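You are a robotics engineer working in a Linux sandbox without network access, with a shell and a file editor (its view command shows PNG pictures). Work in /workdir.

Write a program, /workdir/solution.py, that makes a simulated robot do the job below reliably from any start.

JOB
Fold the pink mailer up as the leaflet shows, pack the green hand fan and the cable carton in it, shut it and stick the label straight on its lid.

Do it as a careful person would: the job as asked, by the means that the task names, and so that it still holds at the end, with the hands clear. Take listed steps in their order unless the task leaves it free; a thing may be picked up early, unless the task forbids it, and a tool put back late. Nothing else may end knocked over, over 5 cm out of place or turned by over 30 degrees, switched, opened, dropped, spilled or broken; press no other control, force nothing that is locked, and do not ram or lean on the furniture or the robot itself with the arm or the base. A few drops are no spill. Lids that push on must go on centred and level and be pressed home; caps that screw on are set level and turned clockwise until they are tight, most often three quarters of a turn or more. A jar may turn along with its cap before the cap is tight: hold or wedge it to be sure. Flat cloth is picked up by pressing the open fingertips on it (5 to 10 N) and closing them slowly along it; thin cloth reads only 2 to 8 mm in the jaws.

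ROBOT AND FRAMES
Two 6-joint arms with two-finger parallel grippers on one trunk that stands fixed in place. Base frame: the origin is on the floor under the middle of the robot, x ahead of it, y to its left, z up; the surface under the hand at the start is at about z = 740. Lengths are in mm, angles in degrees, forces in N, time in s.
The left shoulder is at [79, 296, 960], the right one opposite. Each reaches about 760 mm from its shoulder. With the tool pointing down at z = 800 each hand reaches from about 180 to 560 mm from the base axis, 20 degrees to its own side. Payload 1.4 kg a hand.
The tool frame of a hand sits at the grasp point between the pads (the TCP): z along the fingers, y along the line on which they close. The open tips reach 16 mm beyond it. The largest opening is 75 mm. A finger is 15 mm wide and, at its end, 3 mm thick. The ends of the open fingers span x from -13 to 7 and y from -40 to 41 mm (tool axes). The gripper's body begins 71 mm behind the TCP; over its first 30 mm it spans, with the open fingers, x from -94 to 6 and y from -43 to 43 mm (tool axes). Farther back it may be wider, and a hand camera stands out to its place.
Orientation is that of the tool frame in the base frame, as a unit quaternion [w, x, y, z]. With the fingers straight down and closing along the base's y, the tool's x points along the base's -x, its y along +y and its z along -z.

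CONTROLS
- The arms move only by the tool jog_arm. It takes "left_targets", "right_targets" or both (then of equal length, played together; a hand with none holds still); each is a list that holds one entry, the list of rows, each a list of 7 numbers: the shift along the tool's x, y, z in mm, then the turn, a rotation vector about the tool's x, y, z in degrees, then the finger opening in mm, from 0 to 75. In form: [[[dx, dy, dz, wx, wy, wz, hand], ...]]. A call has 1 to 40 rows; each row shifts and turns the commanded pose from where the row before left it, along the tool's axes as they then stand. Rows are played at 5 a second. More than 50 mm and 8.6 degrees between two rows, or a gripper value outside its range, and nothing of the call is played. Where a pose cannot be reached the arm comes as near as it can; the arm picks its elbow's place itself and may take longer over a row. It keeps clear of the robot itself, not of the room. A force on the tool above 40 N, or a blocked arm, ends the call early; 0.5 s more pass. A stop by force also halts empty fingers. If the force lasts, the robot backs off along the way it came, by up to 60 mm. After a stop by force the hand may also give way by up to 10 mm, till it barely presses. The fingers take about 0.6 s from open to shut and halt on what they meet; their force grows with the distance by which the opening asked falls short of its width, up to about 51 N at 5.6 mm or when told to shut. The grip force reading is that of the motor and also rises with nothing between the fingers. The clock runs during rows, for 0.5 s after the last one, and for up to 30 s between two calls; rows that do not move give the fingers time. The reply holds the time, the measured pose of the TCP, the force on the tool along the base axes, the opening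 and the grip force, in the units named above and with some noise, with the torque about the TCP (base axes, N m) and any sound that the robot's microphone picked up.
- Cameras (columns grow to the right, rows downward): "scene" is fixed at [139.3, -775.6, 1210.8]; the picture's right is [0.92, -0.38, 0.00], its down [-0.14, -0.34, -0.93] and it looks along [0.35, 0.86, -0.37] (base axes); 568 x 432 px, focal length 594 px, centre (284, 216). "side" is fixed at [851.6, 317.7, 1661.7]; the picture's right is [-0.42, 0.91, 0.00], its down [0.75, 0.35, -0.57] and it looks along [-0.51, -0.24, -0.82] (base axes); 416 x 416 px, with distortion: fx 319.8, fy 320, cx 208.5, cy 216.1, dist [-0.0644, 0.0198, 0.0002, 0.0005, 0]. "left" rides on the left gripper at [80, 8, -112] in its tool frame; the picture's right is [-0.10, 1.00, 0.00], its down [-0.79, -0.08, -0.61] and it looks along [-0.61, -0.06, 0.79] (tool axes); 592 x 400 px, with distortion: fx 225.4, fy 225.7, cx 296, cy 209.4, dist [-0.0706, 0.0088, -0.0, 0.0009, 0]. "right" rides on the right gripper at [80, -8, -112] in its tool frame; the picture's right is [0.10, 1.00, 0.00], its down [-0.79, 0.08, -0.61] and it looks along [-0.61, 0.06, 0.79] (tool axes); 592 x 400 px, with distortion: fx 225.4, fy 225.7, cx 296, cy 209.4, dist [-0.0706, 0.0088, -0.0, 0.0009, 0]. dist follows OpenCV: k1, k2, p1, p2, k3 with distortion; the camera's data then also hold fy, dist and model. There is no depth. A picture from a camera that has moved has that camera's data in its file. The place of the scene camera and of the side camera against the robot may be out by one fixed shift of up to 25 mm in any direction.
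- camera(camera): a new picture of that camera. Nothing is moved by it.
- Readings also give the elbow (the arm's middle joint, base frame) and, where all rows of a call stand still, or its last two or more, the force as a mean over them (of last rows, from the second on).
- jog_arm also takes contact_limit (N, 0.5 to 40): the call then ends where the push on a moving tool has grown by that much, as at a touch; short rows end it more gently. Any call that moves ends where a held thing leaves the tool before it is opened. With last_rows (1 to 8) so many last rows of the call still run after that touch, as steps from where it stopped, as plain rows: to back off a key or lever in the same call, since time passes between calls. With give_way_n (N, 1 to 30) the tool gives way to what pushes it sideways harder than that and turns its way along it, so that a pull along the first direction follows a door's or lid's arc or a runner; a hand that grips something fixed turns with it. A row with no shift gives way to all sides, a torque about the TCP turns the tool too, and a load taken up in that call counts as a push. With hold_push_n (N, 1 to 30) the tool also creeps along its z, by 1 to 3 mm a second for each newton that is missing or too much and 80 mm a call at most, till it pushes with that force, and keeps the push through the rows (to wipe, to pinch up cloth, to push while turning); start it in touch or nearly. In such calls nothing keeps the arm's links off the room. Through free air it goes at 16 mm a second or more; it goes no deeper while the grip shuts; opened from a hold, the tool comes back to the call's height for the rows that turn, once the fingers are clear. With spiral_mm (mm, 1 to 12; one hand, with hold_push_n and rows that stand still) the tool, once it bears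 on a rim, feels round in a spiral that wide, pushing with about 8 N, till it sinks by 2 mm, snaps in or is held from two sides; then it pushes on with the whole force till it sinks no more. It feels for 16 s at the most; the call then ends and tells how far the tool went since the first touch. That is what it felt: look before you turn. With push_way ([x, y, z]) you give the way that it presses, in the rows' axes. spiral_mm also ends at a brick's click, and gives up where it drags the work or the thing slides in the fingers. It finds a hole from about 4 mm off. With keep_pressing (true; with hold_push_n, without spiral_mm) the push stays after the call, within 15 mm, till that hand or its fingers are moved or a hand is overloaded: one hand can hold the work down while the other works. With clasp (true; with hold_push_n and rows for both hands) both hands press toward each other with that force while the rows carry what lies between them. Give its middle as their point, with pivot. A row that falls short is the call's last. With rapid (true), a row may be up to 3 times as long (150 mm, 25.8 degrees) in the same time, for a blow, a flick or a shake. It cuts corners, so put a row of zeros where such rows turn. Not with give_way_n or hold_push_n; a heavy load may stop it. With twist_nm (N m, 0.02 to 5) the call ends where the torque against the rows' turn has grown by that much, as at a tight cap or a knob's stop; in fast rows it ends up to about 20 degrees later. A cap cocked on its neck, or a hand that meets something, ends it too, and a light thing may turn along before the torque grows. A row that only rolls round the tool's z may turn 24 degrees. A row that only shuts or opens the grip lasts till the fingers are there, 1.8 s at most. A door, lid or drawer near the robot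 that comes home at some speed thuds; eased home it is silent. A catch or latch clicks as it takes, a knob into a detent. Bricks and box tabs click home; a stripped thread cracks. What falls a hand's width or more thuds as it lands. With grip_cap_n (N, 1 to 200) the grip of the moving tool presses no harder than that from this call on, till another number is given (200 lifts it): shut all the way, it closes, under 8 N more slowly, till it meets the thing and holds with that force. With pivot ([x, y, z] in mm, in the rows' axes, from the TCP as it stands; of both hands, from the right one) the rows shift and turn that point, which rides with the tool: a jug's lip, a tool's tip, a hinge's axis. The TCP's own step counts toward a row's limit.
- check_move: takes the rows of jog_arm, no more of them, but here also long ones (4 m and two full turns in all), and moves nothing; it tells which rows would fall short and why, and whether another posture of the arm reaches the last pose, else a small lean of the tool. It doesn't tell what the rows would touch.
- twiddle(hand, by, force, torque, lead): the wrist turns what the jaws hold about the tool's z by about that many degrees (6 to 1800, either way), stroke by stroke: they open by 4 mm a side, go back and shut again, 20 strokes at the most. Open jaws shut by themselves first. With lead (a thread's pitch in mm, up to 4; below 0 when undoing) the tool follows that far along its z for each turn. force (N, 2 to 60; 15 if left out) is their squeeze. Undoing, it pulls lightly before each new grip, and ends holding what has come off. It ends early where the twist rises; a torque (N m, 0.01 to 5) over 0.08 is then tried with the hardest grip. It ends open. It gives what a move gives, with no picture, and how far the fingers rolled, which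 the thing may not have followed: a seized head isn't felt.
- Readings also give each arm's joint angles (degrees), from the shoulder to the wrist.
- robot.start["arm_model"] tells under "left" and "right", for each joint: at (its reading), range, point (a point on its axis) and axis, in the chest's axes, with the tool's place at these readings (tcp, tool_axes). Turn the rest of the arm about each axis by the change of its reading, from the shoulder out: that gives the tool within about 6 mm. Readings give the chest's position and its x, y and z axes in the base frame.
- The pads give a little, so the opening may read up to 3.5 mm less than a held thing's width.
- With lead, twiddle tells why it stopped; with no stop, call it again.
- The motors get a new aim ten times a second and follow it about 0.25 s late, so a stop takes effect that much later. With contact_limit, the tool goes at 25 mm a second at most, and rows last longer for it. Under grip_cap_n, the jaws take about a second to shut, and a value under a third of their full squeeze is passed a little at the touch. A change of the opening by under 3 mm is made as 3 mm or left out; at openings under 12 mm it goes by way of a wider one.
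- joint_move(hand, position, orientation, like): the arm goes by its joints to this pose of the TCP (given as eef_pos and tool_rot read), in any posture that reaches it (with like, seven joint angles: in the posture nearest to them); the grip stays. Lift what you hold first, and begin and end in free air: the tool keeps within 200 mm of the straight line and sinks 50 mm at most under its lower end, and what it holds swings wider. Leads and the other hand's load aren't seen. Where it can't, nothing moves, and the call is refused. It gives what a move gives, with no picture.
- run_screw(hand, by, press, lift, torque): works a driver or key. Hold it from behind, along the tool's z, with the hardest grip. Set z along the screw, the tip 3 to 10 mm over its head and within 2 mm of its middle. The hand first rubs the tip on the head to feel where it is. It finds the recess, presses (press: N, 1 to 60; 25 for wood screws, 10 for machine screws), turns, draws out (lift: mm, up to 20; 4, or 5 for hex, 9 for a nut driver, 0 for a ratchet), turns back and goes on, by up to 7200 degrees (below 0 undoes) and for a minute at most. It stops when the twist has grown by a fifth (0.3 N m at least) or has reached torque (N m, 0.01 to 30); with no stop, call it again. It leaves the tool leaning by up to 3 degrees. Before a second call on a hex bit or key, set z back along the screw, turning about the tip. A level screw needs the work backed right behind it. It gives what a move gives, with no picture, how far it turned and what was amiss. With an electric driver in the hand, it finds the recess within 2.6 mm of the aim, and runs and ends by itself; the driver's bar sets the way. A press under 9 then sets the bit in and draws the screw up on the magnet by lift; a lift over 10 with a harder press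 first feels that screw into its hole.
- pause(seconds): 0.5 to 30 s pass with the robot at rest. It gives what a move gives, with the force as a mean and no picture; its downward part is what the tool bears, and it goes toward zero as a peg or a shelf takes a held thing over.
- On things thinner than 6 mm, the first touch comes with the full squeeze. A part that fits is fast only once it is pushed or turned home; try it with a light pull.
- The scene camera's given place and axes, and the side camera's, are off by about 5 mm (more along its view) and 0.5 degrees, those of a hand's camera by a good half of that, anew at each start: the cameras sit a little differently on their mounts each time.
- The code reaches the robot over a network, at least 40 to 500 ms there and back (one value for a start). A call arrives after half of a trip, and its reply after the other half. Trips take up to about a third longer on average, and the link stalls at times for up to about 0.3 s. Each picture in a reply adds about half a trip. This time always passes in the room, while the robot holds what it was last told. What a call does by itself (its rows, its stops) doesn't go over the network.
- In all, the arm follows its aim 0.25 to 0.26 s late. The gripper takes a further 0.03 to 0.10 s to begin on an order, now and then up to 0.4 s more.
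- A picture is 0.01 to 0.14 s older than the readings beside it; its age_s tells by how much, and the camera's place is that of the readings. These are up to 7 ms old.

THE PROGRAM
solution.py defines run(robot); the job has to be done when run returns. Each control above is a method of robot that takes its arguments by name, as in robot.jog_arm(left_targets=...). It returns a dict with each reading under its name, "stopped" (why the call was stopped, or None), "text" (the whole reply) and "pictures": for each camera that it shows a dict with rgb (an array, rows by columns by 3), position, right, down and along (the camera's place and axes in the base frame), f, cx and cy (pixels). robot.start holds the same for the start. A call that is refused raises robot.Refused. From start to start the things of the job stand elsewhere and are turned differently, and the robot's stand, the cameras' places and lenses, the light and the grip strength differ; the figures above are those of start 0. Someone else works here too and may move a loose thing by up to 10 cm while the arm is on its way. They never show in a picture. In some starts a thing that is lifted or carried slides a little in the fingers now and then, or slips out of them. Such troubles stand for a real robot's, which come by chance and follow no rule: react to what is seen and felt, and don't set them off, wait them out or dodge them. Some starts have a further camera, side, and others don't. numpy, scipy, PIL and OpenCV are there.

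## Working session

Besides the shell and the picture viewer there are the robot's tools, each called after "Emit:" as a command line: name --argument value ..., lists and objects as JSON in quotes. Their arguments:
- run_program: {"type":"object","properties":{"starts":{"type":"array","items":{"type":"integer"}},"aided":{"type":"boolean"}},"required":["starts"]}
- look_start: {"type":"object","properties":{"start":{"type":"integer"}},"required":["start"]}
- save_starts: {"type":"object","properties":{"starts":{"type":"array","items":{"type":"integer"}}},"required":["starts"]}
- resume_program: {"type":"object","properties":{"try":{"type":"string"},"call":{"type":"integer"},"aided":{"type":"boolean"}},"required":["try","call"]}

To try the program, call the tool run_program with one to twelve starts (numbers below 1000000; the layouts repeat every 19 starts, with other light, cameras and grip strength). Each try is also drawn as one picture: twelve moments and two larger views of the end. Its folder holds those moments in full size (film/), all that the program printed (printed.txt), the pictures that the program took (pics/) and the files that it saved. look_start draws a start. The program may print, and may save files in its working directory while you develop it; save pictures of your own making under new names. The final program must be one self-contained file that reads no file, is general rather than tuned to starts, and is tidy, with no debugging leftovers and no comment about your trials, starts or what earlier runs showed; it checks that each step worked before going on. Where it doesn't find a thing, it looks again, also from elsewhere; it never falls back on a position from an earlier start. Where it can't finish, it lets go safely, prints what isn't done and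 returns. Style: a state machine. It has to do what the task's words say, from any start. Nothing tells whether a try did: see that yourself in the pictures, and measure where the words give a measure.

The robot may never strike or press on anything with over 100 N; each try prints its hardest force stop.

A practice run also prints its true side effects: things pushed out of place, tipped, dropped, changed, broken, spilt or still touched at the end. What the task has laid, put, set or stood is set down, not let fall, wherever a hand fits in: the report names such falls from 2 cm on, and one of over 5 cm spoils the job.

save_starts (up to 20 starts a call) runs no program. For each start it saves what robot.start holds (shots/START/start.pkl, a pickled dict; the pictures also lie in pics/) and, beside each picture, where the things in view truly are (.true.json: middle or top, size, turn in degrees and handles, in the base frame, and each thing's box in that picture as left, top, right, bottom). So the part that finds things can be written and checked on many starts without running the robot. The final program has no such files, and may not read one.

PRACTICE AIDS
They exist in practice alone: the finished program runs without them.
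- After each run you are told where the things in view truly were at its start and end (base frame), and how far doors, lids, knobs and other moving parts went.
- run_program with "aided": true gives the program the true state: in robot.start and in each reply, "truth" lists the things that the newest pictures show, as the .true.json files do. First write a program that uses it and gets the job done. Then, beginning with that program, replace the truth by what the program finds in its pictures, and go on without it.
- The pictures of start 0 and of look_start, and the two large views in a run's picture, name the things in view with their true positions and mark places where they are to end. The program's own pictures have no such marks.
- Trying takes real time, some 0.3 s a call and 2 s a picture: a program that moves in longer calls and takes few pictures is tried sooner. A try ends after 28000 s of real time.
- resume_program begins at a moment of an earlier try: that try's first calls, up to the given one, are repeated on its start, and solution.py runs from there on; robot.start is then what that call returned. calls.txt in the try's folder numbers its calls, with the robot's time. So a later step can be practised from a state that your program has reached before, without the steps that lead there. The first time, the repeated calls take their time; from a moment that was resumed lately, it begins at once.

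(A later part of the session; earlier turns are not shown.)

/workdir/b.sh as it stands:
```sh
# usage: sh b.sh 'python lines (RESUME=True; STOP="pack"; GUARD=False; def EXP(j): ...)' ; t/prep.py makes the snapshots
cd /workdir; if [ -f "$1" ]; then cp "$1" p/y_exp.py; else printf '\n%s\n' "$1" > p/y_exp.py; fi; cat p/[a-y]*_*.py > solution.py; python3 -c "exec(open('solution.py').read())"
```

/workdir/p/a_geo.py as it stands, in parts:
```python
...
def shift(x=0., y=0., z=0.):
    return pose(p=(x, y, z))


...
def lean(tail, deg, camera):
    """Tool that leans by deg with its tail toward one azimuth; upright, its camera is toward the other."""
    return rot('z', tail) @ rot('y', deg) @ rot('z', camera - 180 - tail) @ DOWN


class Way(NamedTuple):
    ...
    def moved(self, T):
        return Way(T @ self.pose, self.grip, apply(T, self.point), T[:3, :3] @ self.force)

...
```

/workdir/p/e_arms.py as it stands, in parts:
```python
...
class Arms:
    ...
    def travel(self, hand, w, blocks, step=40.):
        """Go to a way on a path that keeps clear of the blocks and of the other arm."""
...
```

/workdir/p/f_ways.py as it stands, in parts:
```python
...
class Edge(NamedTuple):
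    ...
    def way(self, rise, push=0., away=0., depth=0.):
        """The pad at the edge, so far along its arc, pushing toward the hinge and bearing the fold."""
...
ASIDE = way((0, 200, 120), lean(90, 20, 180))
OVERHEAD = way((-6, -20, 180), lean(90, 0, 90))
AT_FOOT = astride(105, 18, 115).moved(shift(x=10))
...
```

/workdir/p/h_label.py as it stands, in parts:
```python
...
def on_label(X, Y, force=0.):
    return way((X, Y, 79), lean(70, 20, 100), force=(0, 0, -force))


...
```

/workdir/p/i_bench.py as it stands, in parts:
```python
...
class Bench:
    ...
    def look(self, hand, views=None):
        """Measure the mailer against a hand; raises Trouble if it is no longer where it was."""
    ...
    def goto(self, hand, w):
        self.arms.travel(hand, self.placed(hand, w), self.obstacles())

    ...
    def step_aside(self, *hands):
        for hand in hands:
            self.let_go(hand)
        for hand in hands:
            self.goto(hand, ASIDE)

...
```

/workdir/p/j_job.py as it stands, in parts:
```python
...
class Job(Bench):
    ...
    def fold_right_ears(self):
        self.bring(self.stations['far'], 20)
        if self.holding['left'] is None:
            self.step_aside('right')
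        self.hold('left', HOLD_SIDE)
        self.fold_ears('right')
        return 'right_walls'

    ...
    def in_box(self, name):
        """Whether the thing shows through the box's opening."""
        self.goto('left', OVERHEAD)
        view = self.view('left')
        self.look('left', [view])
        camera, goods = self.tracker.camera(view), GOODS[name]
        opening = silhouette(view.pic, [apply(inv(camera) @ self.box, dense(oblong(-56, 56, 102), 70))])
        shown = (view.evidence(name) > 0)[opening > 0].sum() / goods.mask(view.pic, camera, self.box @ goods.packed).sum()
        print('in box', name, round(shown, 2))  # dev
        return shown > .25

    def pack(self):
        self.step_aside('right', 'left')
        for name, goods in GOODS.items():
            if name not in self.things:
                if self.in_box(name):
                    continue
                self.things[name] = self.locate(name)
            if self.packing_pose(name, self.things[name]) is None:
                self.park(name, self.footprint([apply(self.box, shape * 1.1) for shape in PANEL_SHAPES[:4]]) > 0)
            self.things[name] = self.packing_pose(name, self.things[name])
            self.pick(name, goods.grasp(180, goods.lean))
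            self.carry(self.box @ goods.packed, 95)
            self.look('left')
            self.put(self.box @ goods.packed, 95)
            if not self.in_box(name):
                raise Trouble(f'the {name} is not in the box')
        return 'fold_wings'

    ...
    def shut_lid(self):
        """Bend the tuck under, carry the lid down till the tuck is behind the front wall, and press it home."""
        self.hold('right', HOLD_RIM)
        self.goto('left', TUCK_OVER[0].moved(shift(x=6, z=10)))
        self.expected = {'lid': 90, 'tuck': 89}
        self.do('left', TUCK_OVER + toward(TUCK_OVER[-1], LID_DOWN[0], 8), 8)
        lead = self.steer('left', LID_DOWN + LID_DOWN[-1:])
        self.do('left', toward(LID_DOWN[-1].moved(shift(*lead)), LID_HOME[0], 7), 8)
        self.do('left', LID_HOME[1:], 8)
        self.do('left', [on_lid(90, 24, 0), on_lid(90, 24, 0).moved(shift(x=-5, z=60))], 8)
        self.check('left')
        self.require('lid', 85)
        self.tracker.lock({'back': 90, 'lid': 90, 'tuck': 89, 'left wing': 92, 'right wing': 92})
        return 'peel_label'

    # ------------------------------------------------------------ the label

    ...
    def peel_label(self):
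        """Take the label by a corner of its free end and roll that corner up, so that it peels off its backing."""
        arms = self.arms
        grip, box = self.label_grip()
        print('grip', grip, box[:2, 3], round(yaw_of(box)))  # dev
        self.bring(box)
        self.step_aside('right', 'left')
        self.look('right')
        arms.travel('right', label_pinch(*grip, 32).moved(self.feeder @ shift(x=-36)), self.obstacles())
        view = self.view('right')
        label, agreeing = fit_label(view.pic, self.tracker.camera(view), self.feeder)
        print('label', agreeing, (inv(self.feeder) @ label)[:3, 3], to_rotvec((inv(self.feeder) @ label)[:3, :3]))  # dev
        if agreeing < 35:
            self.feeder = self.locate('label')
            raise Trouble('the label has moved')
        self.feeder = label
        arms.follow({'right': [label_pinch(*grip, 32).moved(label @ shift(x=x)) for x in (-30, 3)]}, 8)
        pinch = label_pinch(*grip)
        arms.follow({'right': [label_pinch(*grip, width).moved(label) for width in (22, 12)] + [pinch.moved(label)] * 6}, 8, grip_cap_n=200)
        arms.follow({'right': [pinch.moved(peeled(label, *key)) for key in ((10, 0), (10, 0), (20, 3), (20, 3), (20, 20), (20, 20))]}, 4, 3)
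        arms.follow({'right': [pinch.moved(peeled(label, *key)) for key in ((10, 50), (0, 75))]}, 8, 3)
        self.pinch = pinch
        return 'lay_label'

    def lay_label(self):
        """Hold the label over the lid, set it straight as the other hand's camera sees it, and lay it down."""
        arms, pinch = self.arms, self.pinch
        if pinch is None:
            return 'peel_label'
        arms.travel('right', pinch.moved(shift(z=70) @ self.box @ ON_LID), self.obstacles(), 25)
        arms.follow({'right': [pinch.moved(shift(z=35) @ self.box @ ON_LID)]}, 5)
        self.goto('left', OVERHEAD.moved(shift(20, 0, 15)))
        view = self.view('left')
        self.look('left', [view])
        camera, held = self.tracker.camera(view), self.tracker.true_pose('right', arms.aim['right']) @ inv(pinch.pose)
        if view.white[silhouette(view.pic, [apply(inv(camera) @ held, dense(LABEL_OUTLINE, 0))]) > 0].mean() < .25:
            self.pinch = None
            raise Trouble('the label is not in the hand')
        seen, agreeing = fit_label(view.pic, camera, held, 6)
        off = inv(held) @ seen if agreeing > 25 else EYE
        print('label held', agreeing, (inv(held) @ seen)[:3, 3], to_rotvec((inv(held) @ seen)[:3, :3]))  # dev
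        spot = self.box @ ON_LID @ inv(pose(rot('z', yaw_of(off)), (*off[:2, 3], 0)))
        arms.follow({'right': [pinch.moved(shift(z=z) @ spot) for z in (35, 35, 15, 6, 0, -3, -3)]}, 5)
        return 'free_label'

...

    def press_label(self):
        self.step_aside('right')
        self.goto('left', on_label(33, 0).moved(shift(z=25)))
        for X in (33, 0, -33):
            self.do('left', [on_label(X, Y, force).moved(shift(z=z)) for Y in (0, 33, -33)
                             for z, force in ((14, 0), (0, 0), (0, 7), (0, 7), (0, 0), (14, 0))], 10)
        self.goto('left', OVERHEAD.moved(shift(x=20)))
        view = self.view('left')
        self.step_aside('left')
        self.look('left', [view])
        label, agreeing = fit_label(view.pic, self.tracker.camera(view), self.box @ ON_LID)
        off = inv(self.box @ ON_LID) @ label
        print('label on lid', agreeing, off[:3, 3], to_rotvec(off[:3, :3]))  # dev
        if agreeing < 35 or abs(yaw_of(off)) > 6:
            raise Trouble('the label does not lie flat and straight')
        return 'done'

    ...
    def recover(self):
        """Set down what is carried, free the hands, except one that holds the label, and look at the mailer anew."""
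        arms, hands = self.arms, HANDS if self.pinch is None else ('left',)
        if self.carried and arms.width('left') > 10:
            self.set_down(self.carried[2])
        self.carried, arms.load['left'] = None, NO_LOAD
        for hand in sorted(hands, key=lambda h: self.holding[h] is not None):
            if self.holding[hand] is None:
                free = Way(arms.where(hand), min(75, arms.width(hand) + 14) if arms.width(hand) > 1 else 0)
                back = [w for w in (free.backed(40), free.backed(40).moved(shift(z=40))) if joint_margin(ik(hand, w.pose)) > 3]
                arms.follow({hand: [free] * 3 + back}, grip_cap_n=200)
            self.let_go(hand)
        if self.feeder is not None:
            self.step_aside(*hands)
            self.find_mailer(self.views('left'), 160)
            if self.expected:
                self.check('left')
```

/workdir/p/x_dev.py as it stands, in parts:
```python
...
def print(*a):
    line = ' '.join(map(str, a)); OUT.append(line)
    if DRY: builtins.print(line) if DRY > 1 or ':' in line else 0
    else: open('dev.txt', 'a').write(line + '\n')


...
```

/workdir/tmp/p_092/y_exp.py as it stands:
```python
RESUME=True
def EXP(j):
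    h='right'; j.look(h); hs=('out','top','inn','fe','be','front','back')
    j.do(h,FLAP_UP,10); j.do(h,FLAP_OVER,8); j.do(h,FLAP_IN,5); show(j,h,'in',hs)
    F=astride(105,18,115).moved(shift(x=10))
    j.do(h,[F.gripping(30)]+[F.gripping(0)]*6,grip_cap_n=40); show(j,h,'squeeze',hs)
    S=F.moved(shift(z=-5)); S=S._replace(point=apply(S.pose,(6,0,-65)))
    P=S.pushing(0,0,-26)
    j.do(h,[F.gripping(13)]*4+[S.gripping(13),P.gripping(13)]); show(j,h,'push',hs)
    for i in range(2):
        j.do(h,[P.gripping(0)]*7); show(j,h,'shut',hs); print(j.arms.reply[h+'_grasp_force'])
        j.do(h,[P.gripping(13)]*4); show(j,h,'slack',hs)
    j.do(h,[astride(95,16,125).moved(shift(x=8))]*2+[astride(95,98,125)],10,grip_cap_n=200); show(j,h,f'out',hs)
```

```bash
cd /workdir; python3 - <<'E'
def sub(p,a,b,n=1):
    s=open(p).read(); assert s.count(a)>=1,(p,a); assert n!=1 or s.count(a)==1,(p,a,s.count(a)); open(p,'w').write(s.replace(a,b))
B,J,W,AR,H='p/i_bench.py','p/j_job.py','p/f_ways.py','p/e_arms.py','p/h_label.py'
sub(W,"OVERHEAD = way((-6, -20, 180), lean(90, 0, 90))","AWAY = way((40, 250, 140), lean(90, 20, 135))\nOVER_BOX = way((-10, -30, 165), lean(135, 10, 90))\nOVER_LID = way((30, -30, 165), lean(110, 12, 80))")
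sub(J,"self.goto('left', OVERHEAD)","self.goto('left', OVER_BOX)")
sub(J,"OVERHEAD.moved(shift(20, 0, 15))","OVER_LID")
sub(J,"OVERHEAD.moved(shift(x=20))","OVER_LID")
sub(J,'''        self.step_aside('right', 'left')
        self.look('right')
''','''        self.step_aside('right')
        self.goto('left', AWAY)
        self.look('right')
''')
sub(J,'''    def press_label(self):
        self.step_aside('right')
''','''    def press_label(self):
        self.goto('right', AWAY)
''')
sub(J,'''            return 'peel_label'
        arms.travel(''','''            return 'peel_label'
        self.goto('left', AWAY)
        arms.travel(''')
sub(J,'''        self.goto('left', AWAY)
        self.look('right')
''','''        self.look('right')
''')
sub(J,'''        self.step_aside('right')
        self.look('right')
''','''        self.step_aside('right', 'left')
        self.look('right')
''')
sub(J,'''            self.step_aside(*hands)
''','''            for hand in hands:
                self.goto(hand, ASIDE if self.pinch is None else AWAY)
''')
sub(H,"lean(70, 20, 100)","lean(65, 20, 90)")
sub('t/dry.py',"OVERHEAD","OVER_BOX")
E
sh b.sh ''; cd t; python3 dry.py 3,9 > ../tmp/d1.txt 2>&1 & cd /workdir/t; python3 dry.py 11,12 > ../tmp/d2.txt 2>&1; wait; cat ../tmp/d1.txt ../tmp/d2.txt | grep -v -i warn | grep -v "ret = " | cut -c1-200 | head -40
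```

```text
--- 3
done press_label t=662 0 troubles
  edge 168.0 [array([320.,  10.]), array([320.,  10.]), array([371.,  80.])] park fan [510. 520.] 0 34.38 park carton [330. 520.] 30 36.6832 grip (38, -36) [371.   0.] 12
   roll_side plate 13 l
--- 9
done press_label t=647 0 troubles
  edge 136.0 [array([320.,  10.]), array([320.,  10.]), array([371.,  80.])] park fan [270. 480.] 60 38.3404 park carton [510. 420.] -90 38.2 grip (26, -12) [371.  80.] 0
   roll_side plate 13 l
--- 11
done press_label t=648 0 troubles
  edge 172.0 [array([320.,  10.]), array([320.,  10.]), array([371.,  10.])] park fan [450. 460.] 0 42.1604 park carton [610. 400.] 60 45.84 grip (32, -24) [371.  10.] 0
   peel_label lim 3 r [ -26.   31.  167.  -78.   71. -115.]
--- 12
done press_label t=657 0 troubles
  edge 148.0 [array([320.,  10.]), array([320.,  10.]), array([371.,  60.])] park fan [230. 400.] 90 34.38 park carton [510. 400.] -90 38.2 grip (26, -12) [371.  60.] 0
   roll_side plate 14 l
```

```bash
cd /workdir; sh b.sh 'GUARD=False'
cat > t/sum.py <<'E'
"usage: sum.py run [v]: troubles and end of each try"
import sys,glob,re
for d in sorted(glob.glob(f'/workdir/runs/{sys.argv[1]}_start*'),key=lambda d:int(d.split('start')[1])):
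    n=int(d.split('start')[1]); L=open(d+'/dev.txt').read().split('\n'); p=open(d+'/printed.txt').read().strip().split('\n')[-1]
    print(f'--- {n} (layout {n%19}) {p[:80]} | {L[-2][:130]}'); k=0; call=''
    for l in L:
        m=re.match(r'#(\d+)',l); call=m[1] if m else call
        if (re.match(r'[a-z_ ]+: |CRASH',l) or 'VISION' in l or 'TILT' in l) and k<int(sys.argv[2] if len(sys.argv)>2 else 6): print('    ',call,l[:150]); k+=1
E
```

```text
(no output)
```

Emit:
run_program --starts '[57,58,60,61,62,65,66,68,70,71,73,74]' --aided true

```text
start 57: the program ran to its end; ended at 349 s after 208 calls; force stops 0; side effects: mb left side is still touched; picture: runs/097_start57/film.png
truly, at the start (base frame, mm): pink mailer middle [327.0, -46.0, 741.0], turned -95.0 degrees; green hand fan middle [279.0, 425.0, 761.0], turned 143.0 degrees; pink mailer inside top [331.0, -46.0, 743.0], turned -95.0 degrees; cable carton middle [506.0, 403.0, 749.0], turned -171.0 degrees; label middle [492.0, -310.0, 815.0], turned -108.0 degrees; pink mailer left inner wall middle [348.0, 185.0, 741.0], turned to 0.0 degrees (shut 90.0, open 0.0); pink mailer left wall top middle [345.0, 145.0, 741.0], turned to 0.0 degrees (shut 90.0, open 0.0); pink mailer left outer wall middle [341.0, 104.0, 741.0], turned to 0.0 degrees (shut 90.0, open 0.0); pink mailer front wall middle [228.0, -37.0, 741.0], turned to 0.0 degrees (shut 90.0, open 0.0); pink mailer left front ear middle [242.0, 100.0, 741.0], turned to -0.0 degrees (shut 90.0, open 0.0); pink mailer left back ear middle [437.0, 82.0, 741.0], turned to 0.0 degrees (shut 90.0, open 0.0); pink mailer right front ear middle [217.0, -174.0, 741.0], turned to -0.0 degrees (shut 90.0, open 0.0);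 pink mailer right outer wall middle [313.0, -196.0, 741.0], turned to -0.0 degrees (shut 90.0, open 0.0); pink mailer back wall middle [425.0, -55.0, 741.0], turned to -0.0 degrees (shut 90.0, open 0.0); pink mailer right wall top middle [309.0, -237.0, 741.0], turned to 0.0 degrees (shut 90.0, open 0.0); pink mailer left lid wing middle [534.0, 65.0, 741.0], turned to 0.0 degrees (shut 90.0, open 0.0)
truly, at the end (base frame, mm): pink mailer middle [372.0, 72.0, 742.0], turned -91.0 degrees; green hand fan middle [228.0, 417.0, 761.0], turned -1.0 degrees; pink mailer inside top [376.0, 72.0, 743.0], turned -91.0 degrees; cable carton middle [506.0, 403.0, 749.0], turned -171.0 degrees; label middle [492.0, -310.0, 815.0], turned -108.0 degrees; pink mailer left outer wall middle [376.0, 223.0, 741.0], turned to -0.0 degrees (shut 90.0, open 0.0); pink mailer left wall top middle [377.0, 263.0, 741.0], turned to 0.6 degrees (shut 90.0, open 0.0); pink mailer right back ear middle [443.0, -67.0, 776.0], turned to -15.2 degrees (shut 90.0, open 0.0); pink mailer left front ear middle [304.0, 211.0, 777.0], turned to -7.1 degrees (shut 90.0, open 0.0); pink mailer left inner wall middle [377.0, 304.0, 742.0], turned to 0.2 degrees (shut 90.0, open 0.0); pink mailer right wall top middle [368.0, -120.0, 742.0], turned to 0.8 degrees (shut 90.0, open 0.0); pink mailer right outer wall middle [369.0, -79.0, 742.0], turned to -0.0 degrees (shut 90.0, open 0.0); pink mailer right inner wall middle [367.0, -160.0, 742.0], turned to 0.0 degrees (shut 90.0, open 0.0); pink mailer left back ear middle [449.0, 207.0, 776.0], turned to -14.9 degrees (shut 90.0, open 0.0); pink mailer right lid wing middle [449.0, -60.0, 875.0], turned to 0.2 degrees (shut 90.0, open 0.0); pink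 mailer right front ear middle [329.0, -43.0, 782.0], turned to 78.4 degrees (shut 90.0, open 0.0)
truly, parts that move: pink mailer left inner wall turns from 90 (shut) to 0 (open) degrees: 0 at the start, 0 to 0.3 on the way, 0.2 at the end; pink mailer left wall top turns from 90 (shut) to 0 (open) degrees: 0 at the start, 0 to 0.6 on the way, 0.6 at the end; pink mailer left outer wall turns from 90 (shut) to 0 (open) degrees: 0 at the start, 0 to 0.7 on the way, -0 at the end; pink mailer front wall turns from 90 (shut) to 0 (open) degrees: 0 at the start, 0 to 145.5 on the way, 80.2 at the end; pink mailer left front ear turns from 90 (shut) to 0 (open) degrees: -0 at the start, -20.5 to -0 on the way, -7.1 at the end; pink mailer left back ear turns from 90 (shut) to 0 (open) degrees: 0 at the start, -34 to 0.2 on the way, -14.9 at the end; pink mailer right front ear turns from 90 (shut) to 0 (open) degrees: -0 at the start, -20.5 to 152.5 on the way, 78.4 at the end; pink mailer right outer wall turns from 90 (shut) to 0 (open) degrees: -0 at the start, -0.1 to 1.4 on the way, -0 at the end
fold_right_ears fold_right_ears t=346 7 troubles

start 58: the program ran to its end; ended at 615 s after 328 calls; force stops 3, the hardest at 40 N; side effects: none; picture: runs/097_start58/film.png
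truly, at the start (base frame, mm): pink mailer middle [367.0, -78.0, 741.0], turned -92.0 degrees; green hand fan middle [505.0, 377.0, 761.0], turned -164.0 degrees; pink mailer inside top [371.0, -78.0, 743.0], turned -92.0 degrees; cable carton middle [359.0, 300.0, 749.0], turned 2.0 degrees; label middle [452.0, -355.0, 815.0], turned -101.0 degrees; pink mailer front wall middle [268.0, -74.0, 741.0], turned to 0.0 degrees (shut 90.0, open 0.0); pink mailer left wall top middle [374.0, 114.0, 741.0], turned to 0.0 degrees (shut 90.0, open 0.0); pink mailer left inner wall middle [375.0, 154.0, 741.0], turned to 0.0 degrees (shut 90.0, open 0.0); pink mailer left front ear middle [274.0, 63.0, 741.0], turned to -0.0 degrees (shut 90.0, open 0.0); pink mailer left outer wall middle [372.0, 73.0, 741.0], turned to 0.0 degrees (shut 90.0, open 0.0); pink mailer right front ear middle [264.0, -212.0, 741.0], turned to -0.0 degrees (shut 90.0, open 0.0); pink mailer right outer wall middle [361.0, -229.0, 741.0], turned to -0.0 degrees (shut 90.0, open 0.0); pink mailer back wall middle [466.0, -82.0, 741.0], turned to -0.0 degrees (shut 90.0, open 0.0); pink mailer left back ear middle [469.0, 56.0, 741.0], turned to 0.0 degrees (shut 90.0, open 0.0); pink mailer right wall top middle [359.0, -270.0, 741.0], turned to 0.0 degrees (shut 90.0, open 0.0); pink mailer right back ear middle [459.0, -219.0, 741.0], turned to 0.0 degrees (shut 90.0, open 0.0)
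truly, at the end (base frame, mm): pink mailer middle [393.0, 233.0, 805.0], turned -87.0 degrees; green hand fan middle [520.0, 473.0, 761.0], turned -29.0 degrees; pink mailer inside top [395.0, 233.0, 801.0], turned -87.0 degrees; cable carton middle [244.0, 438.0, 749.0], turned 90.0 degrees; label middle [452.0, -355.0, 815.0], turned -101.0 degrees; pink mailer left front ear middle [424.0, 344.0, 841.0], turned to 89.5 degrees (shut 90.0, open 0.0); pink mailer front wall middle [430.0, 233.0, 867.0], turned to 89.6 degrees (shut 90.0, open 0.0); pink mailer left outer wall middle [425.0, 348.0, 807.0], turned to 89.6 degrees (shut 90.0, open 0.0); pink mailer left inner wall middle [426.0, 341.0, 807.0], turned to 93.3 degrees (shut 90.0, open 0.0); pink mailer left wall top middle [463.0, 346.0, 808.0], turned to 86.1 degrees (shut 90.0, open 0.0); label feeder middle [484.0, -362.0, 777.0], turned -101.0 degrees; pink mailer back wall middle [432.0, 235.0, 743.0], turned to 89.2 degrees (shut 90.0, open 0.0); pink mailer right front ear middle [434.0, 124.0, 837.0], turned to 89.5 degrees (shut 90.0, open 0.0); pink mailer left lid wing middle [522.0, 370.0, 749.0], turned to 6.5 degrees (shut 90.0, open 0.0); pink mailer right inner wall middle [437.0, 128.0, 804.0], turned to 92.5 degrees (shut 90.0, open 0.0); pink mailer right outer wall middle [436.0, 121.0, 803.0], turned to 89.6 degrees (shut 90.0, open 0.0)
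truly, parts that move: pink mailer front wall turns from 90 (shut) to 0 (open) degrees: 0 at the start, 0 to 147 on the way, 89.6 at the end; pink mailer left wall top turns from 90 (shut) to 0 (open) degrees: 0 at the start, 0 to 99.2 on the way, 86.1 at the end; pink mailer left inner wall turns from 90 (shut) to 0 (open) degrees: 0 at the start, 0 to 108.1 on the way, 93.3 at the end; pink mailer left front ear turns from 90 (shut) to 0 (open) degrees: -0 at the start, -24.5 to 155.4 on the way, 89.5 at the end; pink mailer left outer wall turns from 90 (shut) to 0 (open) degrees: 0 at the start, -0.2 to 90.3 on the way, 89.6 at the end; pink mailer right front ear turns from 90 (shut) to 0 (open) degrees: -0 at the start, -24.5 to 152 on the way, 89.5 at the end; pink mailer right outer wall turns from 90 (shut) to 0 (open) degrees: -0 at the start, -0.2 to 90.3 on the way, 89.6 at the end; pink mailer back wall turns from 90 (shut) to 0 (open) degrees: -0 at the start, -1.2 to 150.2 on the way, 89.2 at the end
roll_left_side roll_left_side t=615 10 troubles

start 60: the program ran to its end; ended at 541 s after 308 calls; force stops 0; side effects: none; picture: runs/097_start60/film.png
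truly, at the start (base frame, mm): pink mailer middle [410.0, 41.0, 742.0], turned -82.0 degrees; green hand fan middle [330.0, 285.0, 764.0], turned -86.0 degrees; pink mailer inside top [414.0, 41.0, 743.0], turned -82.0 degrees; cable carton middle [520.0, 351.0, 749.0], turned -24.0 degrees; label middle [478.0, -373.0, 815.0], turned -54.0 degrees; pink mailer right front ear middle [333.0, -110.0, 741.0], turned to 0.0 degrees (shut 90.0, open 0.0); pink mailer left wall top middle [382.0, 231.0, 741.0], turned to -0.0 degrees (shut 90.0, open 0.0); pink mailer left inner wall middle [376.0, 270.0, 741.0], turned to -0.0 degrees (shut 90.0, open 0.0); pink mailer left outer wall middle [388.0, 190.0, 741.0], turned to -0.0 degrees (shut 90.0, open 0.0); pink mailer left front ear middle [293.0, 163.0, 741.0], turned to -0.0 degrees (shut 90.0, open 0.0); pink mailer right outer wall middle [432.0, -108.0, 742.0], turned to -0.0 degrees (shut 90.0, open 0.0); pink mailer front wall middle [312.0, 26.0, 741.0], turned to 0.0 degrees (shut 90.0, open 0.0); pink mailer right wall top middle [438.0, -149.0, 742.0], turned to 0.0 degrees (shut 90.0, open 0.0); pink mailer right inner wall middle [444.0, -189.0, 742.0], turned to 0.0 degrees (shut 90.0, open 0.0); pink mailer left back ear middle [486.0, 191.0, 742.0], turned to -0.0 degrees (shut 90.0, open 0.0); pink mailer right back ear middle [527.0, -81.0, 742.0], turned to -0.0 degrees (shut 90.0, open 0.0)
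truly, at the end (base frame, mm): pink mailer middle [313.0, 286.0, 741.0], turned -111.0 degrees; green hand fan middle [508.0, 501.0, 761.0], turned -121.0 degrees; pink mailer inside top [317.0, 284.0, 743.0], turned -111.0 degrees; cable carton middle [334.0, 519.0, 749.0], turned 29.0 degrees; label middle [478.0, -373.0, 815.0], turned -54.0 degrees; pink mailer left wall top middle [354.0, 388.0, 817.0], turned to 88.5 degrees (shut 90.0, open 0.0); pink mailer left lid wing middle [419.0, 384.0, 876.0], turned to -2.6 degrees (shut 90.0, open 0.0); pink mailer left outer wall middle [355.0, 391.0, 779.0], turned to 89.6 degrees (shut 90.0, open 0.0); pink mailer left front ear middle [322.0, 401.0, 778.0], turned to 89.5 degrees (shut 90.0, open 0.0); pink mailer left inner wall middle [352.0, 385.0, 780.0], turned to 91.0 degrees (shut 90.0, open 0.0); pink mailer left back ear middle [385.0, 376.0, 778.0], turned to 89.6 degrees (shut 90.0, open 0.0); pink mailer right lid wing middle [323.0, 142.0, 876.0], turned to 0.1 degrees (shut 90.0, open 0.0); pink mailer lid middle [370.0, 263.0, 876.0], turned to 0.6 degrees (shut 90.0, open 0.0); pink mailer front wall middle [256.0, 308.0, 779.0], turned to 89.3 degrees (shut 90.0, open 0.0); pink mailer back wall middle [371.0, 263.0, 779.0], turned to 89.8 degrees (shut 90.0, open 0.0); pink mailer tuck flap middle [370.0, 264.0, 970.0], turned to -0.0 degrees (shut 90.0, open 0.0)
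truly, parts that move: pink mailer right front ear turns from 90 (shut) to 0 (open) degrees: 0 at the start, -18.6 to 152.8 on the way, 89.6 at the end; pink mailer left wall top turns from 90 (shut) to 0 (open) degrees: -0 at the start, -0 to 99.4 on the way, 88.5 at the end; pink mailer left inner wall turns from 90 (shut) to 0 (open) degrees: -0 at the start, -0 to 109.4 on the way, 91 at the end; pink mailer left outer wall turns from 90 (shut) to 0 (open) degrees: -0 at the start, -0.3 to 90.3 on the way, 89.6 at the end; pink mailer left front ear turns from 90 (shut) to 0 (open) degrees: -0 at the start, -18.6 to 155.8 on the way, 89.5 at the end; pink mailer right outer wall turns from 90 (shut) to 0 (open) degrees: -0 at the start, -0.1 to 90.3 on the way, 89.7 at the end; pink mailer front wall turns from 90 (shut) to 0 (open) degrees: 0 at the start, 0 to 144.7 on the way, 89.3 at the end; pink mailer right wall top turns from 90 (shut) to 0 (open) degrees: 0 at the start, 0 to 80.7 on the way, 80.5 at the end
roll_left_side roll_left_side t=541 9 troubles

start 61: the program ran to its end; ended at 605 s after 326 calls; force stops 0; side effects: none; picture: runs/097_start61/film.png
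truly, at the start (base frame, mm): pink mailer middle [395.0, -92.0, 741.0], turned -120.0 degrees; green hand fan middle [449.0, 422.0, 761.0], turned -127.0 degrees; pink mailer inside top [399.0, -94.0, 743.0], turned -120.0 degrees; cable carton middle [436.0, 246.0, 749.0], turned -107.0 degrees; label middle [497.0, -419.0, 815.0], turned -99.0 degrees; pink mailer left front ear middle [379.0, 76.0, 741.0], turned to -0.0 degrees (shut 90.0, open 0.0); pink mailer left wall top middle [491.0, 75.0, 741.0], turned to 0.0 degrees (shut 90.0, open 0.0); pink mailer left inner wall middle [511.0, 110.0, 741.0], turned to 0.0 degrees (shut 90.0, open 0.0); pink mailer left outer wall middle [471.0, 39.0, 741.0], turned to 0.0 degrees (shut 90.0, open 0.0); pink mailer right front ear middle [242.0, -162.0, 741.0], turned to -0.0 degrees (shut 90.0, open 0.0); pink mailer right outer wall middle [320.0, -222.0, 741.0], turned to -0.0 degrees (shut 90.0, open 0.0); pink mailer front wall middle [310.0, -42.0, 741.0], turned to 0.0 degrees (shut 90.0, open 0.0); pink mailer right wall top middle [300.0, -258.0, 741.0], turned to 0.0 degrees (shut 90.0, open 0.0); pink mailer right inner wall middle [280.0, -293.0, 741.0], turned to 0.0 degrees (shut 90.0, open 0.0); pink mailer right back ear middle [412.0, -260.0, 741.0], turned to 0.0 degrees (shut 90.0, open 0.0); pink mailer back wall middle [481.0, -141.0, 741.0], turned to -0.0 degrees (shut 90.0, open 0.0)
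truly, at the end (base frame, mm): pink mailer middle [374.0, 11.0, 741.0], turned -91.0 degrees; green hand fan middle [423.0, 462.0, 761.0], turned -91.0 degrees; pink mailer inside top [378.0, 11.0, 743.0], turned -91.0 degrees; cable carton middle [605.0, 444.0, 749.0], turned 149.0 degrees; label middle [497.0, -419.0, 815.0], turned -99.0 degrees; pink mailer right inner wall middle [370.0, -160.0, 795.0], turned to 70.0 degrees (shut 90.0, open 0.0); pink mailer right wall top middle [370.0, -178.0, 761.0], turned to 39.6 degrees (shut 90.0, open 0.0); pink mailer left lid wing middle [460.0, 137.0, 875.0], turned to 23.5 degrees (shut 90.0, open 0.0); pink mailer right lid wing middle [465.0, -121.0, 872.0], turned to 0.2 degrees (shut 90.0, open 0.0); pink mailer left wall top middle [378.0, 203.0, 742.0], turned to 0.8 degrees (shut 90.0, open 0.0); pink mailer right front ear middle [332.0, -105.0, 781.0], turned to 76.2 degrees (shut 90.0, open 0.0); pink mailer right back ear middle [416.0, -108.0, 783.0], turned to 74.4 degrees (shut 90.0, open 0.0); pink mailer left inner wall middle [379.0, 243.0, 742.0], turned to -0.1 degrees (shut 90.0, open 0.0); pink mailer right outer wall middle [370.0, -139.0, 750.0], turned to 12.9 degrees (shut 90.0, open 0.0); pink mailer left front ear middle [307.0, 150.0, 777.0], turned to -8.9 degrees (shut 90.0, open 0.0); pink mailer left back ear middle [451.0, 146.0, 775.0], turned to -9.5 degrees (shut 90.0, open 0.0)
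truly, parts that move: pink mailer left front ear turns from 90 (shut) to 0 (open) degrees: -0 at the start, -24.3 to -0 on the way, -8.9 at the end; pink mailer left wall top turns from 90 (shut) to 0 (open) degrees: 0 at the start, 0 to 0.8 on the way, 0.8 at the end; pink mailer left inner wall turns from 90 (shut) to 0 (open) degrees: 0 at the start, -0.1 to 0 on the way, -0.1 at the end; pink mailer left outer wall turns from 90 (shut) to 0 (open) degrees: 0 at the start, -0.1 to 0.5 on the way, -0 at the end; pink mailer right front ear turns from 90 (shut) to 0 (open) degrees: -0 at the start, -24.3 to 149.3 on the way, 76.2 at the end; pink mailer right outer wall turns from 90 (shut) to 0 (open) degrees: -0 at the start, -0.1 to 91.2 on the way, 12.9 at the end; pink mailer front wall turns from 90 (shut) to 0 (open) degrees: 0 at the start, 0 to 146.9 on the way, 83.2 at the end; pink mailer right wall top turns from 90 (shut) to 0 (open) degrees: 0 at the start, 0 to 70.4 on the way, 39.6 at the end
roll_right_side roll_right_side t=603 4 troubles

start 62: the program ran to its end; ended at 1189 s after 512 calls; force stops 0; side effects: none; picture: runs/097_start62/film.png
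truly, at the start (base frame, mm): pink mailer middle [414.0, -67.0, 741.0], turned -100.0 degrees; green hand fan middle [458.0, 382.0, 761.0], turned 167.0 degrees; pink mailer inside top [418.0, -68.0, 743.0], turned -100.0 degrees; cable carton middle [573.0, 234.0, 749.0], turned 67.0 degrees; label middle [588.0, -370.0, 815.0], turned -75.0 degrees; pink mailer left front ear middle [342.0, 86.0, 741.0], turned to -0.0 degrees (shut 90.0, open 0.0); pink mailer front wall middle [317.0, -50.0, 741.0], turned to 0.0 degrees (shut 90.0, open 0.0); pink mailer right front ear middle [294.0, -186.0, 741.0], turned to -0.0 degrees (shut 90.0, open 0.0); pink mailer left outer wall middle [440.0, 82.0, 741.0], turned to 0.0 degrees (shut 90.0, open 0.0); pink mailer left wall top middle [447.0, 122.0, 741.0], turned to 0.0 degrees (shut 90.0, open 0.0); pink mailer right outer wall middle [388.0, -216.0, 741.0], turned to -0.0 degrees (shut 90.0, open 0.0); pink mailer left inner wall middle [454.0, 162.0, 741.0], turned to 0.0 degrees (shut 90.0, open 0.0); pink mailer right wall top middle [380.0, -256.0, 741.0], turned to 0.0 degrees (shut 90.0, open 0.0); pink mailer back wall middle [512.0, -84.0, 741.0], turned to -0.0 degrees (shut 90.0, open 0.0); pink mailer right inner wall middle [373.0, -296.0, 741.0], turned to 0.0 degrees (shut 90.0, open 0.0); pink mailer right back ear middle [486.0, -220.0, 741.0], turned to 0.0 degrees (shut 90.0, open 0.0)
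truly, at the end (base frame, mm): label middle [389.0, 7.0, 820.0], turned -93.0 degrees; pink mailer left wall top middle [388.0, 117.0, 817.0], turned to 90.1 degrees (shut 90.0, open 0.0); pink mailer right wall top middle [381.0, -103.0, 817.0], turned to 86.6 degrees (shut 90.0, open 0.0); pink mailer right outer wall middle [381.0, -107.0, 779.0], turned to 89.7 degrees (shut 90.0, open 0.0); pink mailer right lid wing middle [381.0, -94.0, 790.0], turned to 92.0 degrees (shut 90.0, open 0.0); pink mailer right inner wall middle [381.0, -99.0, 780.0], turned to 92.9 degrees (shut 90.0, open 0.0); pink mailer lid middle [385.0, 7.0, 818.0], turned to 87.7 degrees (shut 90.0, open 0.0); pink mailer tuck flap middle [326.0, 9.0, 785.0], turned to 91.9 degrees (shut 90.0, open 0.0); pink mailer back wall middle [446.0, 5.0, 779.0], turned to 90.8 degrees (shut 90.0, open 0.0); pink mailer front wall middle [323.0, 9.0, 779.0], turned to 89.5 degrees (shut 90.0, open 0.0); label feeder middle [620.0, -361.0, 777.0], turned -75.0 degrees
truly, parts that move: pink mailer left front ear turns from 90 (shut) to 0 (open) degrees: -0 at the start, -21.4 to 156.5 on the way, 89.5 at the end; pink mailer front wall turns from 90 (shut) to 0 (open) degrees: 0 at the start, 0 to 145.8 on the way, 89.5 at the end; pink mailer right front ear turns from 90 (shut) to 0 (open) degrees: -0 at the start, -21.4 to 152.7 on the way, 89.5 at the end; pink mailer left outer wall turns from 90 (shut) to 0 (open) degrees: 0 at the start, -0.1 to 90.3 on the way, 89.6 at the end; pink mailer left wall top turns from 90 (shut) to 0 (open) degrees: 0 at the start, 0 to 99.4 on the way, 90.1 at the end; pink mailer right outer wall turns from 90 (shut) to 0 (open) degrees: -0 at the start,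 -0.1 to 90.3 on the way, 89.7 at the end; pink mailer left inner wall turns from 90 (shut) to 0 (open) degrees: 0 at the start, 0 to 107.5 on the way, 89.1 at the end; pink mailer right wall top turns from 90 (shut) to 0 (open) degrees: 0 at the start, 0 to 88.5 on the way, 86.6 at the end
done press_label t=1189 4 troubles

start 65: the program ran to its end; ended at 724 s after 373 calls; force stops 0; side effects: none; picture: runs/097_start65/film.png
truly, at the start (base frame, mm): pink mailer middle [316.0, 0.0, 741.0], turned -79.0 degrees; green hand fan middle [347.0, 365.0, 761.0], turned -149.0 degrees; pink mailer inside top [320.0, 1.0, 743.0], turned -79.0 degrees; cable carton middle [561.0, 283.0, 749.0], turned -143.0 degrees; label middle [605.0, -279.0, 815.0], turned -115.0 degrees; pink mailer left outer wall middle [287.0, 148.0, 741.0], turned to 0.0 degrees (shut 90.0, open 0.0); pink mailer left wall top middle [279.0, 188.0, 741.0], turned to 0.0 degrees (shut 90.0, open 0.0); pink mailer front wall middle [219.0, -19.0, 741.0], turned to 0.0 degrees (shut 90.0, open 0.0); pink mailer left inner wall middle [271.0, 228.0, 741.0], turned to 0.0 degrees (shut 90.0, open 0.0); pink mailer left back ear middle [385.0, 154.0, 741.0], turned to 0.0 degrees (shut 90.0, open 0.0); pink mailer right front ear middle [247.0, -154.0, 741.0], turned to -0.0 degrees (shut 90.0, open 0.0); pink mailer left front ear middle [194.0, 116.0, 741.0], turned to -0.0 degrees (shut 90.0, open 0.0); pink mailer right outer wall middle [346.0, -148.0, 741.0], turned to -0.0 degrees (shut 90.0, open 0.0); pink mailer right wall top middle [354.0, -188.0, 741.0], turned to 0.0 degrees (shut 90.0, open 0.0); pink mailer back wall middle [414.0, 19.0, 741.0],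 turned to -0.0 degrees (shut 90.0, open 0.0); pink mailer right back ear middle [439.0, -116.0, 741.0], turned to 0.0 degrees (shut 90.0, open 0.0)
truly, at the end (base frame, mm): pink mailer middle [382.0, 15.0, 741.0], turned -91.0 degrees; green hand fan middle [378.0, 24.0, 764.0], turned 176.0 degrees; cable carton middle [382.0, 69.0, 781.0], turned 179.0 degrees; label middle [605.0, -279.0, 815.0], turned -115.0 degrees; pink mailer left lid wing middle [420.0, 116.0, 877.0], turned to 90.7 degrees (shut 90.0, open 0.0); pink mailer right wall top middle [380.0, -95.0, 817.0], turned to 82.4 degrees (shut 90.0, open 0.0); pink mailer right lid wing middle [416.0, -87.0, 877.0], turned to 90.7 degrees (shut 90.0, open 0.0); pink mailer left wall top middle [384.0, 125.0, 816.0], turned to 90.8 degrees (shut 90.0, open 0.0); pink mailer right outer wall middle [380.0, -99.0, 779.0], turned to 89.7 degrees (shut 90.0, open 0.0); pink mailer left outer wall middle [384.0, 129.0, 779.0], turned to 89.6 degrees (shut 90.0, open 0.0); pink mailer right inner wall middle [380.0, -91.0, 780.0], turned to 97.0 degrees (shut 90.0, open 0.0); pink mailer left inner wall middle [384.0, 121.0, 779.0], turned to 88.6 degrees (shut 90.0, open 0.0); pink mailer left back ear middle [418.0, 124.0, 778.0], turned to 89.5 degrees (shut 90.0, open 0.0); pink mailer right back ear middle [414.0, -96.0, 778.0], turned to 89.6 degrees (shut 90.0, open 0.0); pink mailer lid middle [446.0, 14.0, 876.0], turned to -1.3 degrees (shut 90.0, open 0.0); pink mailer front wall middle [321.0, 16.0, 779.0], turned to 90.2 degrees (shut 90.0, open 0.0)
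truly, parts that move: pink mailer left outer wall turns from 90 (shut) to 0 (open) degrees: 0 at the start, -0.2 to 90.3 on the way, 89.6 at the end; pink mailer left wall top turns from 90 (shut) to 0 (open) degrees: 0 at the start, 0 to 99.3 on the way, 90.8 at the end; pink mailer front wall turns from 90 (shut) to 0 (open) degrees: 0 at the start, 0 to 146.7 on the way, 90.2 at the end; pink mailer left inner wall turns from 90 (shut) to 0 (open) degrees: 0 at the start, -0.1 to 110.9 on the way, 88.6 at the end; pink mailer left back ear turns from 90 (shut) to 0 (open) degrees: 0 at the start, -32.7 to 153.8 on the way, 89.5 at the end; pink mailer right front ear turns from 90 (shut) to 0 (open) degrees: -0 at the start, -23.8 to 150.4 on the way, 90 at the end; pink mailer left front ear turns from 90 (shut) to 0 (open) degrees: -0 at the start, -23.8 to 155.6 on the way, 89.6 at the end; pink mailer right outer wall turns from 90 (shut) to 0 (open) degrees: -0 at the start, -0.1 to 90.3 on the way, 89.7 at the end
bend_tuck bend_tuck t=723 4 troubles

start 66: the program ran to its end; ended at 518 s after 273 calls; force stops 0; side effects: none; picture: runs/097_start66/film.png
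truly, at the start (base frame, mm): pink mailer middle [251.0, -68.0, 741.0], turned -90.0 degrees; green hand fan middle [313.0, 449.0, 761.0], turned -39.0 degrees; pink mailer inside top [255.0, -68.0, 743.0], turned -90.0 degrees; cable carton middle [358.0, 255.0, 749.0], turned -149.0 degrees; label middle [498.0, -370.0, 815.0], turned -63.0 degrees; pink mailer left wall top middle [253.0, 124.0, 741.0], turned to 0.0 degrees (shut 90.0, open 0.0); pink mailer left outer wall middle [252.0, 83.0, 741.0], turned to 0.0 degrees (shut 90.0, open 0.0); pink mailer left back ear middle [350.0, 69.0, 741.0], turned to 0.0 degrees (shut 90.0, open 0.0); pink mailer left inner wall middle [253.0, 164.0, 741.0], turned to 0.0 degrees (shut 90.0, open 0.0); pink mailer right back ear middle [348.0, -206.0, 741.0], turned to 0.0 degrees (shut 90.0, open 0.0); pink mailer back wall middle [351.0, -68.0, 741.0], turned to -0.0 degrees (shut 90.0, open 0.0); pink mailer right outer wall middle [250.0, -219.0, 741.0], turned to -0.0 degrees (shut 90.0, open 0.0); pink mailer left lid wing middle [449.0, 61.0, 741.0], turned to 0.0 degrees (shut 90.0, open 0.0); pink mailer left front ear middle [155.0, 71.0, 741.0], turned to -0.0 degrees (shut 90.0, open 0.0); pink mailer right wall top middle [250.0, -259.0, 741.0], turned to 0.0 degrees (shut 90.0, open 0.0); pink mailer right lid wing middle [447.0, -199.0, 741.0], turned to 0.0 degrees (shut 90.0, open 0.0)
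truly, at the end (base frame, mm): pink mailer middle [372.0, 74.0, 741.0], turned -92.0 degrees; green hand fan middle [285.0, 476.0, 761.0], turned -30.0 degrees; pink mailer inside top [376.0, 74.0, 743.0], turned -92.0 degrees; cable carton middle [507.0, 417.0, 749.0], turned 90.0 degrees; label middle [498.0, -370.0, 815.0], turned -63.0 degrees; pink mailer right lid wing middle [435.0, -58.0, 876.0], turned to 0.2 degrees (shut 90.0, open 0.0); pink mailer left lid wing middle [445.0, 202.0, 876.0], turned to -2.9 degrees (shut 90.0, open 0.0); pink mailer right wall top middle [368.0, -36.0, 817.0], turned to 80.9 degrees (shut 90.0, open 0.0); pink mailer right outer wall middle [368.0, -39.0, 779.0], turned to 89.7 degrees (shut 90.0, open 0.0); pink mailer left wall top middle [378.0, 266.0, 742.0], turned to 0.5 degrees (shut 90.0, open 0.0); pink mailer right inner wall middle [368.0, -32.0, 781.0], turned to 98.5 degrees (shut 90.0, open 0.0); pink mailer left inner wall middle [379.0, 306.0, 742.0], turned to 0.1 degrees (shut 90.0, open 0.0); pink mailer left front ear middle [340.0, 190.0, 779.0], turned to 80.4 degrees (shut 90.0, open 0.0); pink mailer right front ear middle [333.0, -35.0, 779.0], turned to 89.5 degrees (shut 90.0, open 0.0); pink mailer left back ear middle [445.0, 209.0, 777.0], turned to -14.4 degrees (shut 90.0, open 0.0); pink mailer right back ear middle [403.0, -37.0, 779.0], turned to 89.5 degrees (shut 90.0, open 0.0)
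truly, parts that move: pink mailer left wall top turns from 90 (shut) to 0 (open) degrees: 0 at the start, 0 to 0.6 on the way, 0.5 at the end; pink mailer left outer wall turns from 90 (shut) to 0 (open) degrees: 0 at the start, -0.1 to 0.5 on the way, -0 at the end; pink mailer left back ear turns from 90 (shut) to 0 (open) degrees: 0 at the start, -33.9 to 0 on the way, -14.4 at the end; pink mailer left inner wall turns from 90 (shut) to 0 (open) degrees: 0 at the start, 0 to 0.2 on the way, 0.1 at the end; pink mailer right back ear turns from 90 (shut) to 0 (open) degrees: 0 at the start, -33.9 to 153.9 on the way, 89.5 at the end; pink mailer back wall turns from 90 (shut) to 0 (open) degrees: -0 at the start, -1.2 to 149.8 on the way, 87.9 at the end; pink mailer right outer wall turns from 90 (shut) to 0 (open) degrees: -0 at the start, -0.1 to 90.3 on the way, 89.7 at the end; pink mailer left lid wing turns from 90 (shut) to 0 (open) degrees: 0 at the start, -3 to 45.1 on the way, -2.9 at the end
fold_left_ears fold_left_ears t=517 4 troubles

start 68: the program ran to its end; ended at 632 s after 329 calls; force stops 1, the hardest at 40 N; side effects: mb right side is still touched; mb right inner is still touched; picture: runs/097_start68/film.png
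truly, at the start (base frame, mm): pink mailer middle [301.0, -20.0, 741.0], turned -79.0 degrees; green hand fan middle [408.0, 396.0, 761.0], turned -162.0 degrees; pink mailer inside top [305.0, -19.0, 743.0], turned -79.0 degrees; cable carton middle [619.0, 236.0, 749.0], turned 30.0 degrees; label middle [469.0, -449.0, 815.0], turned -67.0 degrees; pink mailer left back ear middle [370.0, 134.0, 741.0], turned to 0.0 degrees (shut 90.0, open 0.0); pink mailer left wall top middle [264.0, 169.0, 741.0], turned to 0.0 degrees (shut 90.0, open 0.0); pink mailer left inner wall middle [256.0, 208.0, 741.0], turned to 0.0 degrees (shut 90.0, open 0.0); pink mailer left outer wall middle [272.0, 129.0, 741.0], turned to 0.0 degrees (shut 90.0, open 0.0); pink mailer left lid wing middle [468.0, 146.0, 741.0], turned to 0.0 degrees (shut 90.0, open 0.0); pink mailer front wall middle [204.0, -39.0, 741.0], turned to 0.0 degrees (shut 90.0, open 0.0); pink mailer right front ear middle [231.0, -173.0, 741.0], turned to -0.0 degrees (shut 90.0, open 0.0); pink mailer right outer wall middle [330.0, -168.0, 741.0], turned to -0.0 degrees (shut 90.0, open 0.0); pink mailer left front ear middle [178.0, 97.0, 741.0], turned to -0.0 degrees (shut 90.0, open 0.0); pink mailer back wall middle [398.0, 0.0, 741.0], turned to -0.0 degrees (shut 90.0, open 0.0); pink mailer right wall top middle [338.0, -208.0, 741.0], turned to 0.0 degrees (shut 90.0, open 0.0)
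truly, at the end (base frame, mm): pink mailer middle [308.0, 102.0, 802.0], turned -87.0 degrees; green hand fan middle [440.0, 460.0, 761.0], turned -90.0 degrees; cable carton middle [603.0, 396.0, 749.0], turned 58.0 degrees; label middle [469.0, -449.0, 815.0], turned -67.0 degrees; pink mailer right wall top middle [353.0, -19.0, 837.0], turned to 85.1 degrees (shut 90.0, open 0.0); pink mailer right front ear middle [304.0, -17.0, 822.0], turned to 89.6 degrees (shut 90.0, open 0.0); pink mailer right inner wall middle [334.0, -9.0, 808.0], turned to 95.2 degrees (shut 90.0, open 0.0); pink mailer right outer wall middle [334.0, -15.0, 805.0], turned to 89.7 degrees (shut 90.0, open 0.0); pink mailer right lid wing middle [440.0, -38.0, 849.0], turned to -1.2 degrees (shut 90.0, open 0.0); pink mailer front wall middle [276.0, 85.0, 864.0], turned to 89.5 degrees (shut 90.0, open 0.0); pink mailer back wall middle [381.0, 105.0, 802.0], turned to 89.4 degrees (shut 90.0, open 0.0); pink mailer lid middle [434.0, 88.0, 881.0], turned to -0.7 degrees (shut 90.0, open 0.0); pink mailer left outer wall middle [323.0, 205.0, 861.0], turned to 89.6 degrees (shut 90.0, open 0.0); pink mailer left inner wall middle [324.0, 198.0, 860.0], turned to 92.5 degrees (shut 90.0, open 0.0); pink mailer tuck flap middle [486.0, 71.0, 958.0], turned to -0.4 degrees (shut 90.0, open 0.0); pink mailer left wall top middle [343.0, 195.0, 891.0], turned to 86.9 degrees (shut 90.0, open 0.0)
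truly, parts that move: pink mailer left back ear turns from 90 (shut) to 0 (open) degrees: 0 at the start, -34.8 to 153.9 on the way, 89.5 at the end; pink mailer left wall top turns from 90 (shut) to 0 (open) degrees: 0 at the start, 0 to 99.4 on the way, 86.9 at the end; pink mailer left inner wall turns from 90 (shut) to 0 (open) degrees: 0 at the start, 0 to 108.8 on the way, 92.5 at the end; pink mailer left outer wall turns from 90 (shut) to 0 (open) degrees: 0 at the start, -0.2 to 90.3 on the way, 89.6 at the end; pink mailer left lid wing turns from 90 (shut) to 0 (open) degrees: 0 at the start, -2.9 to 44.4 on the way, -2.5 at the end; pink mailer front wall turns from 90 (shut) to 0 (open) degrees: 0 at the start, 0 to 145.1 on the way, 89.5 at the end; pink mailer right front ear turns from 90 (shut) to 0 (open) degrees: -0 at the start, -19.5 to 149.4 on the way, 89.6 at the end; pink mailer right outer wall turns from 90 (shut) to 0 (open) degrees: -0 at the start, -0.1 to 90.3 on the way, 89.7 at the end
roll_left_side roll_left_side t=631 6 troubles

start 70: the program ran to its end; ended at 737 s after 339 calls; force stops 0; side effects: none; picture: runs/097_start70/film.png
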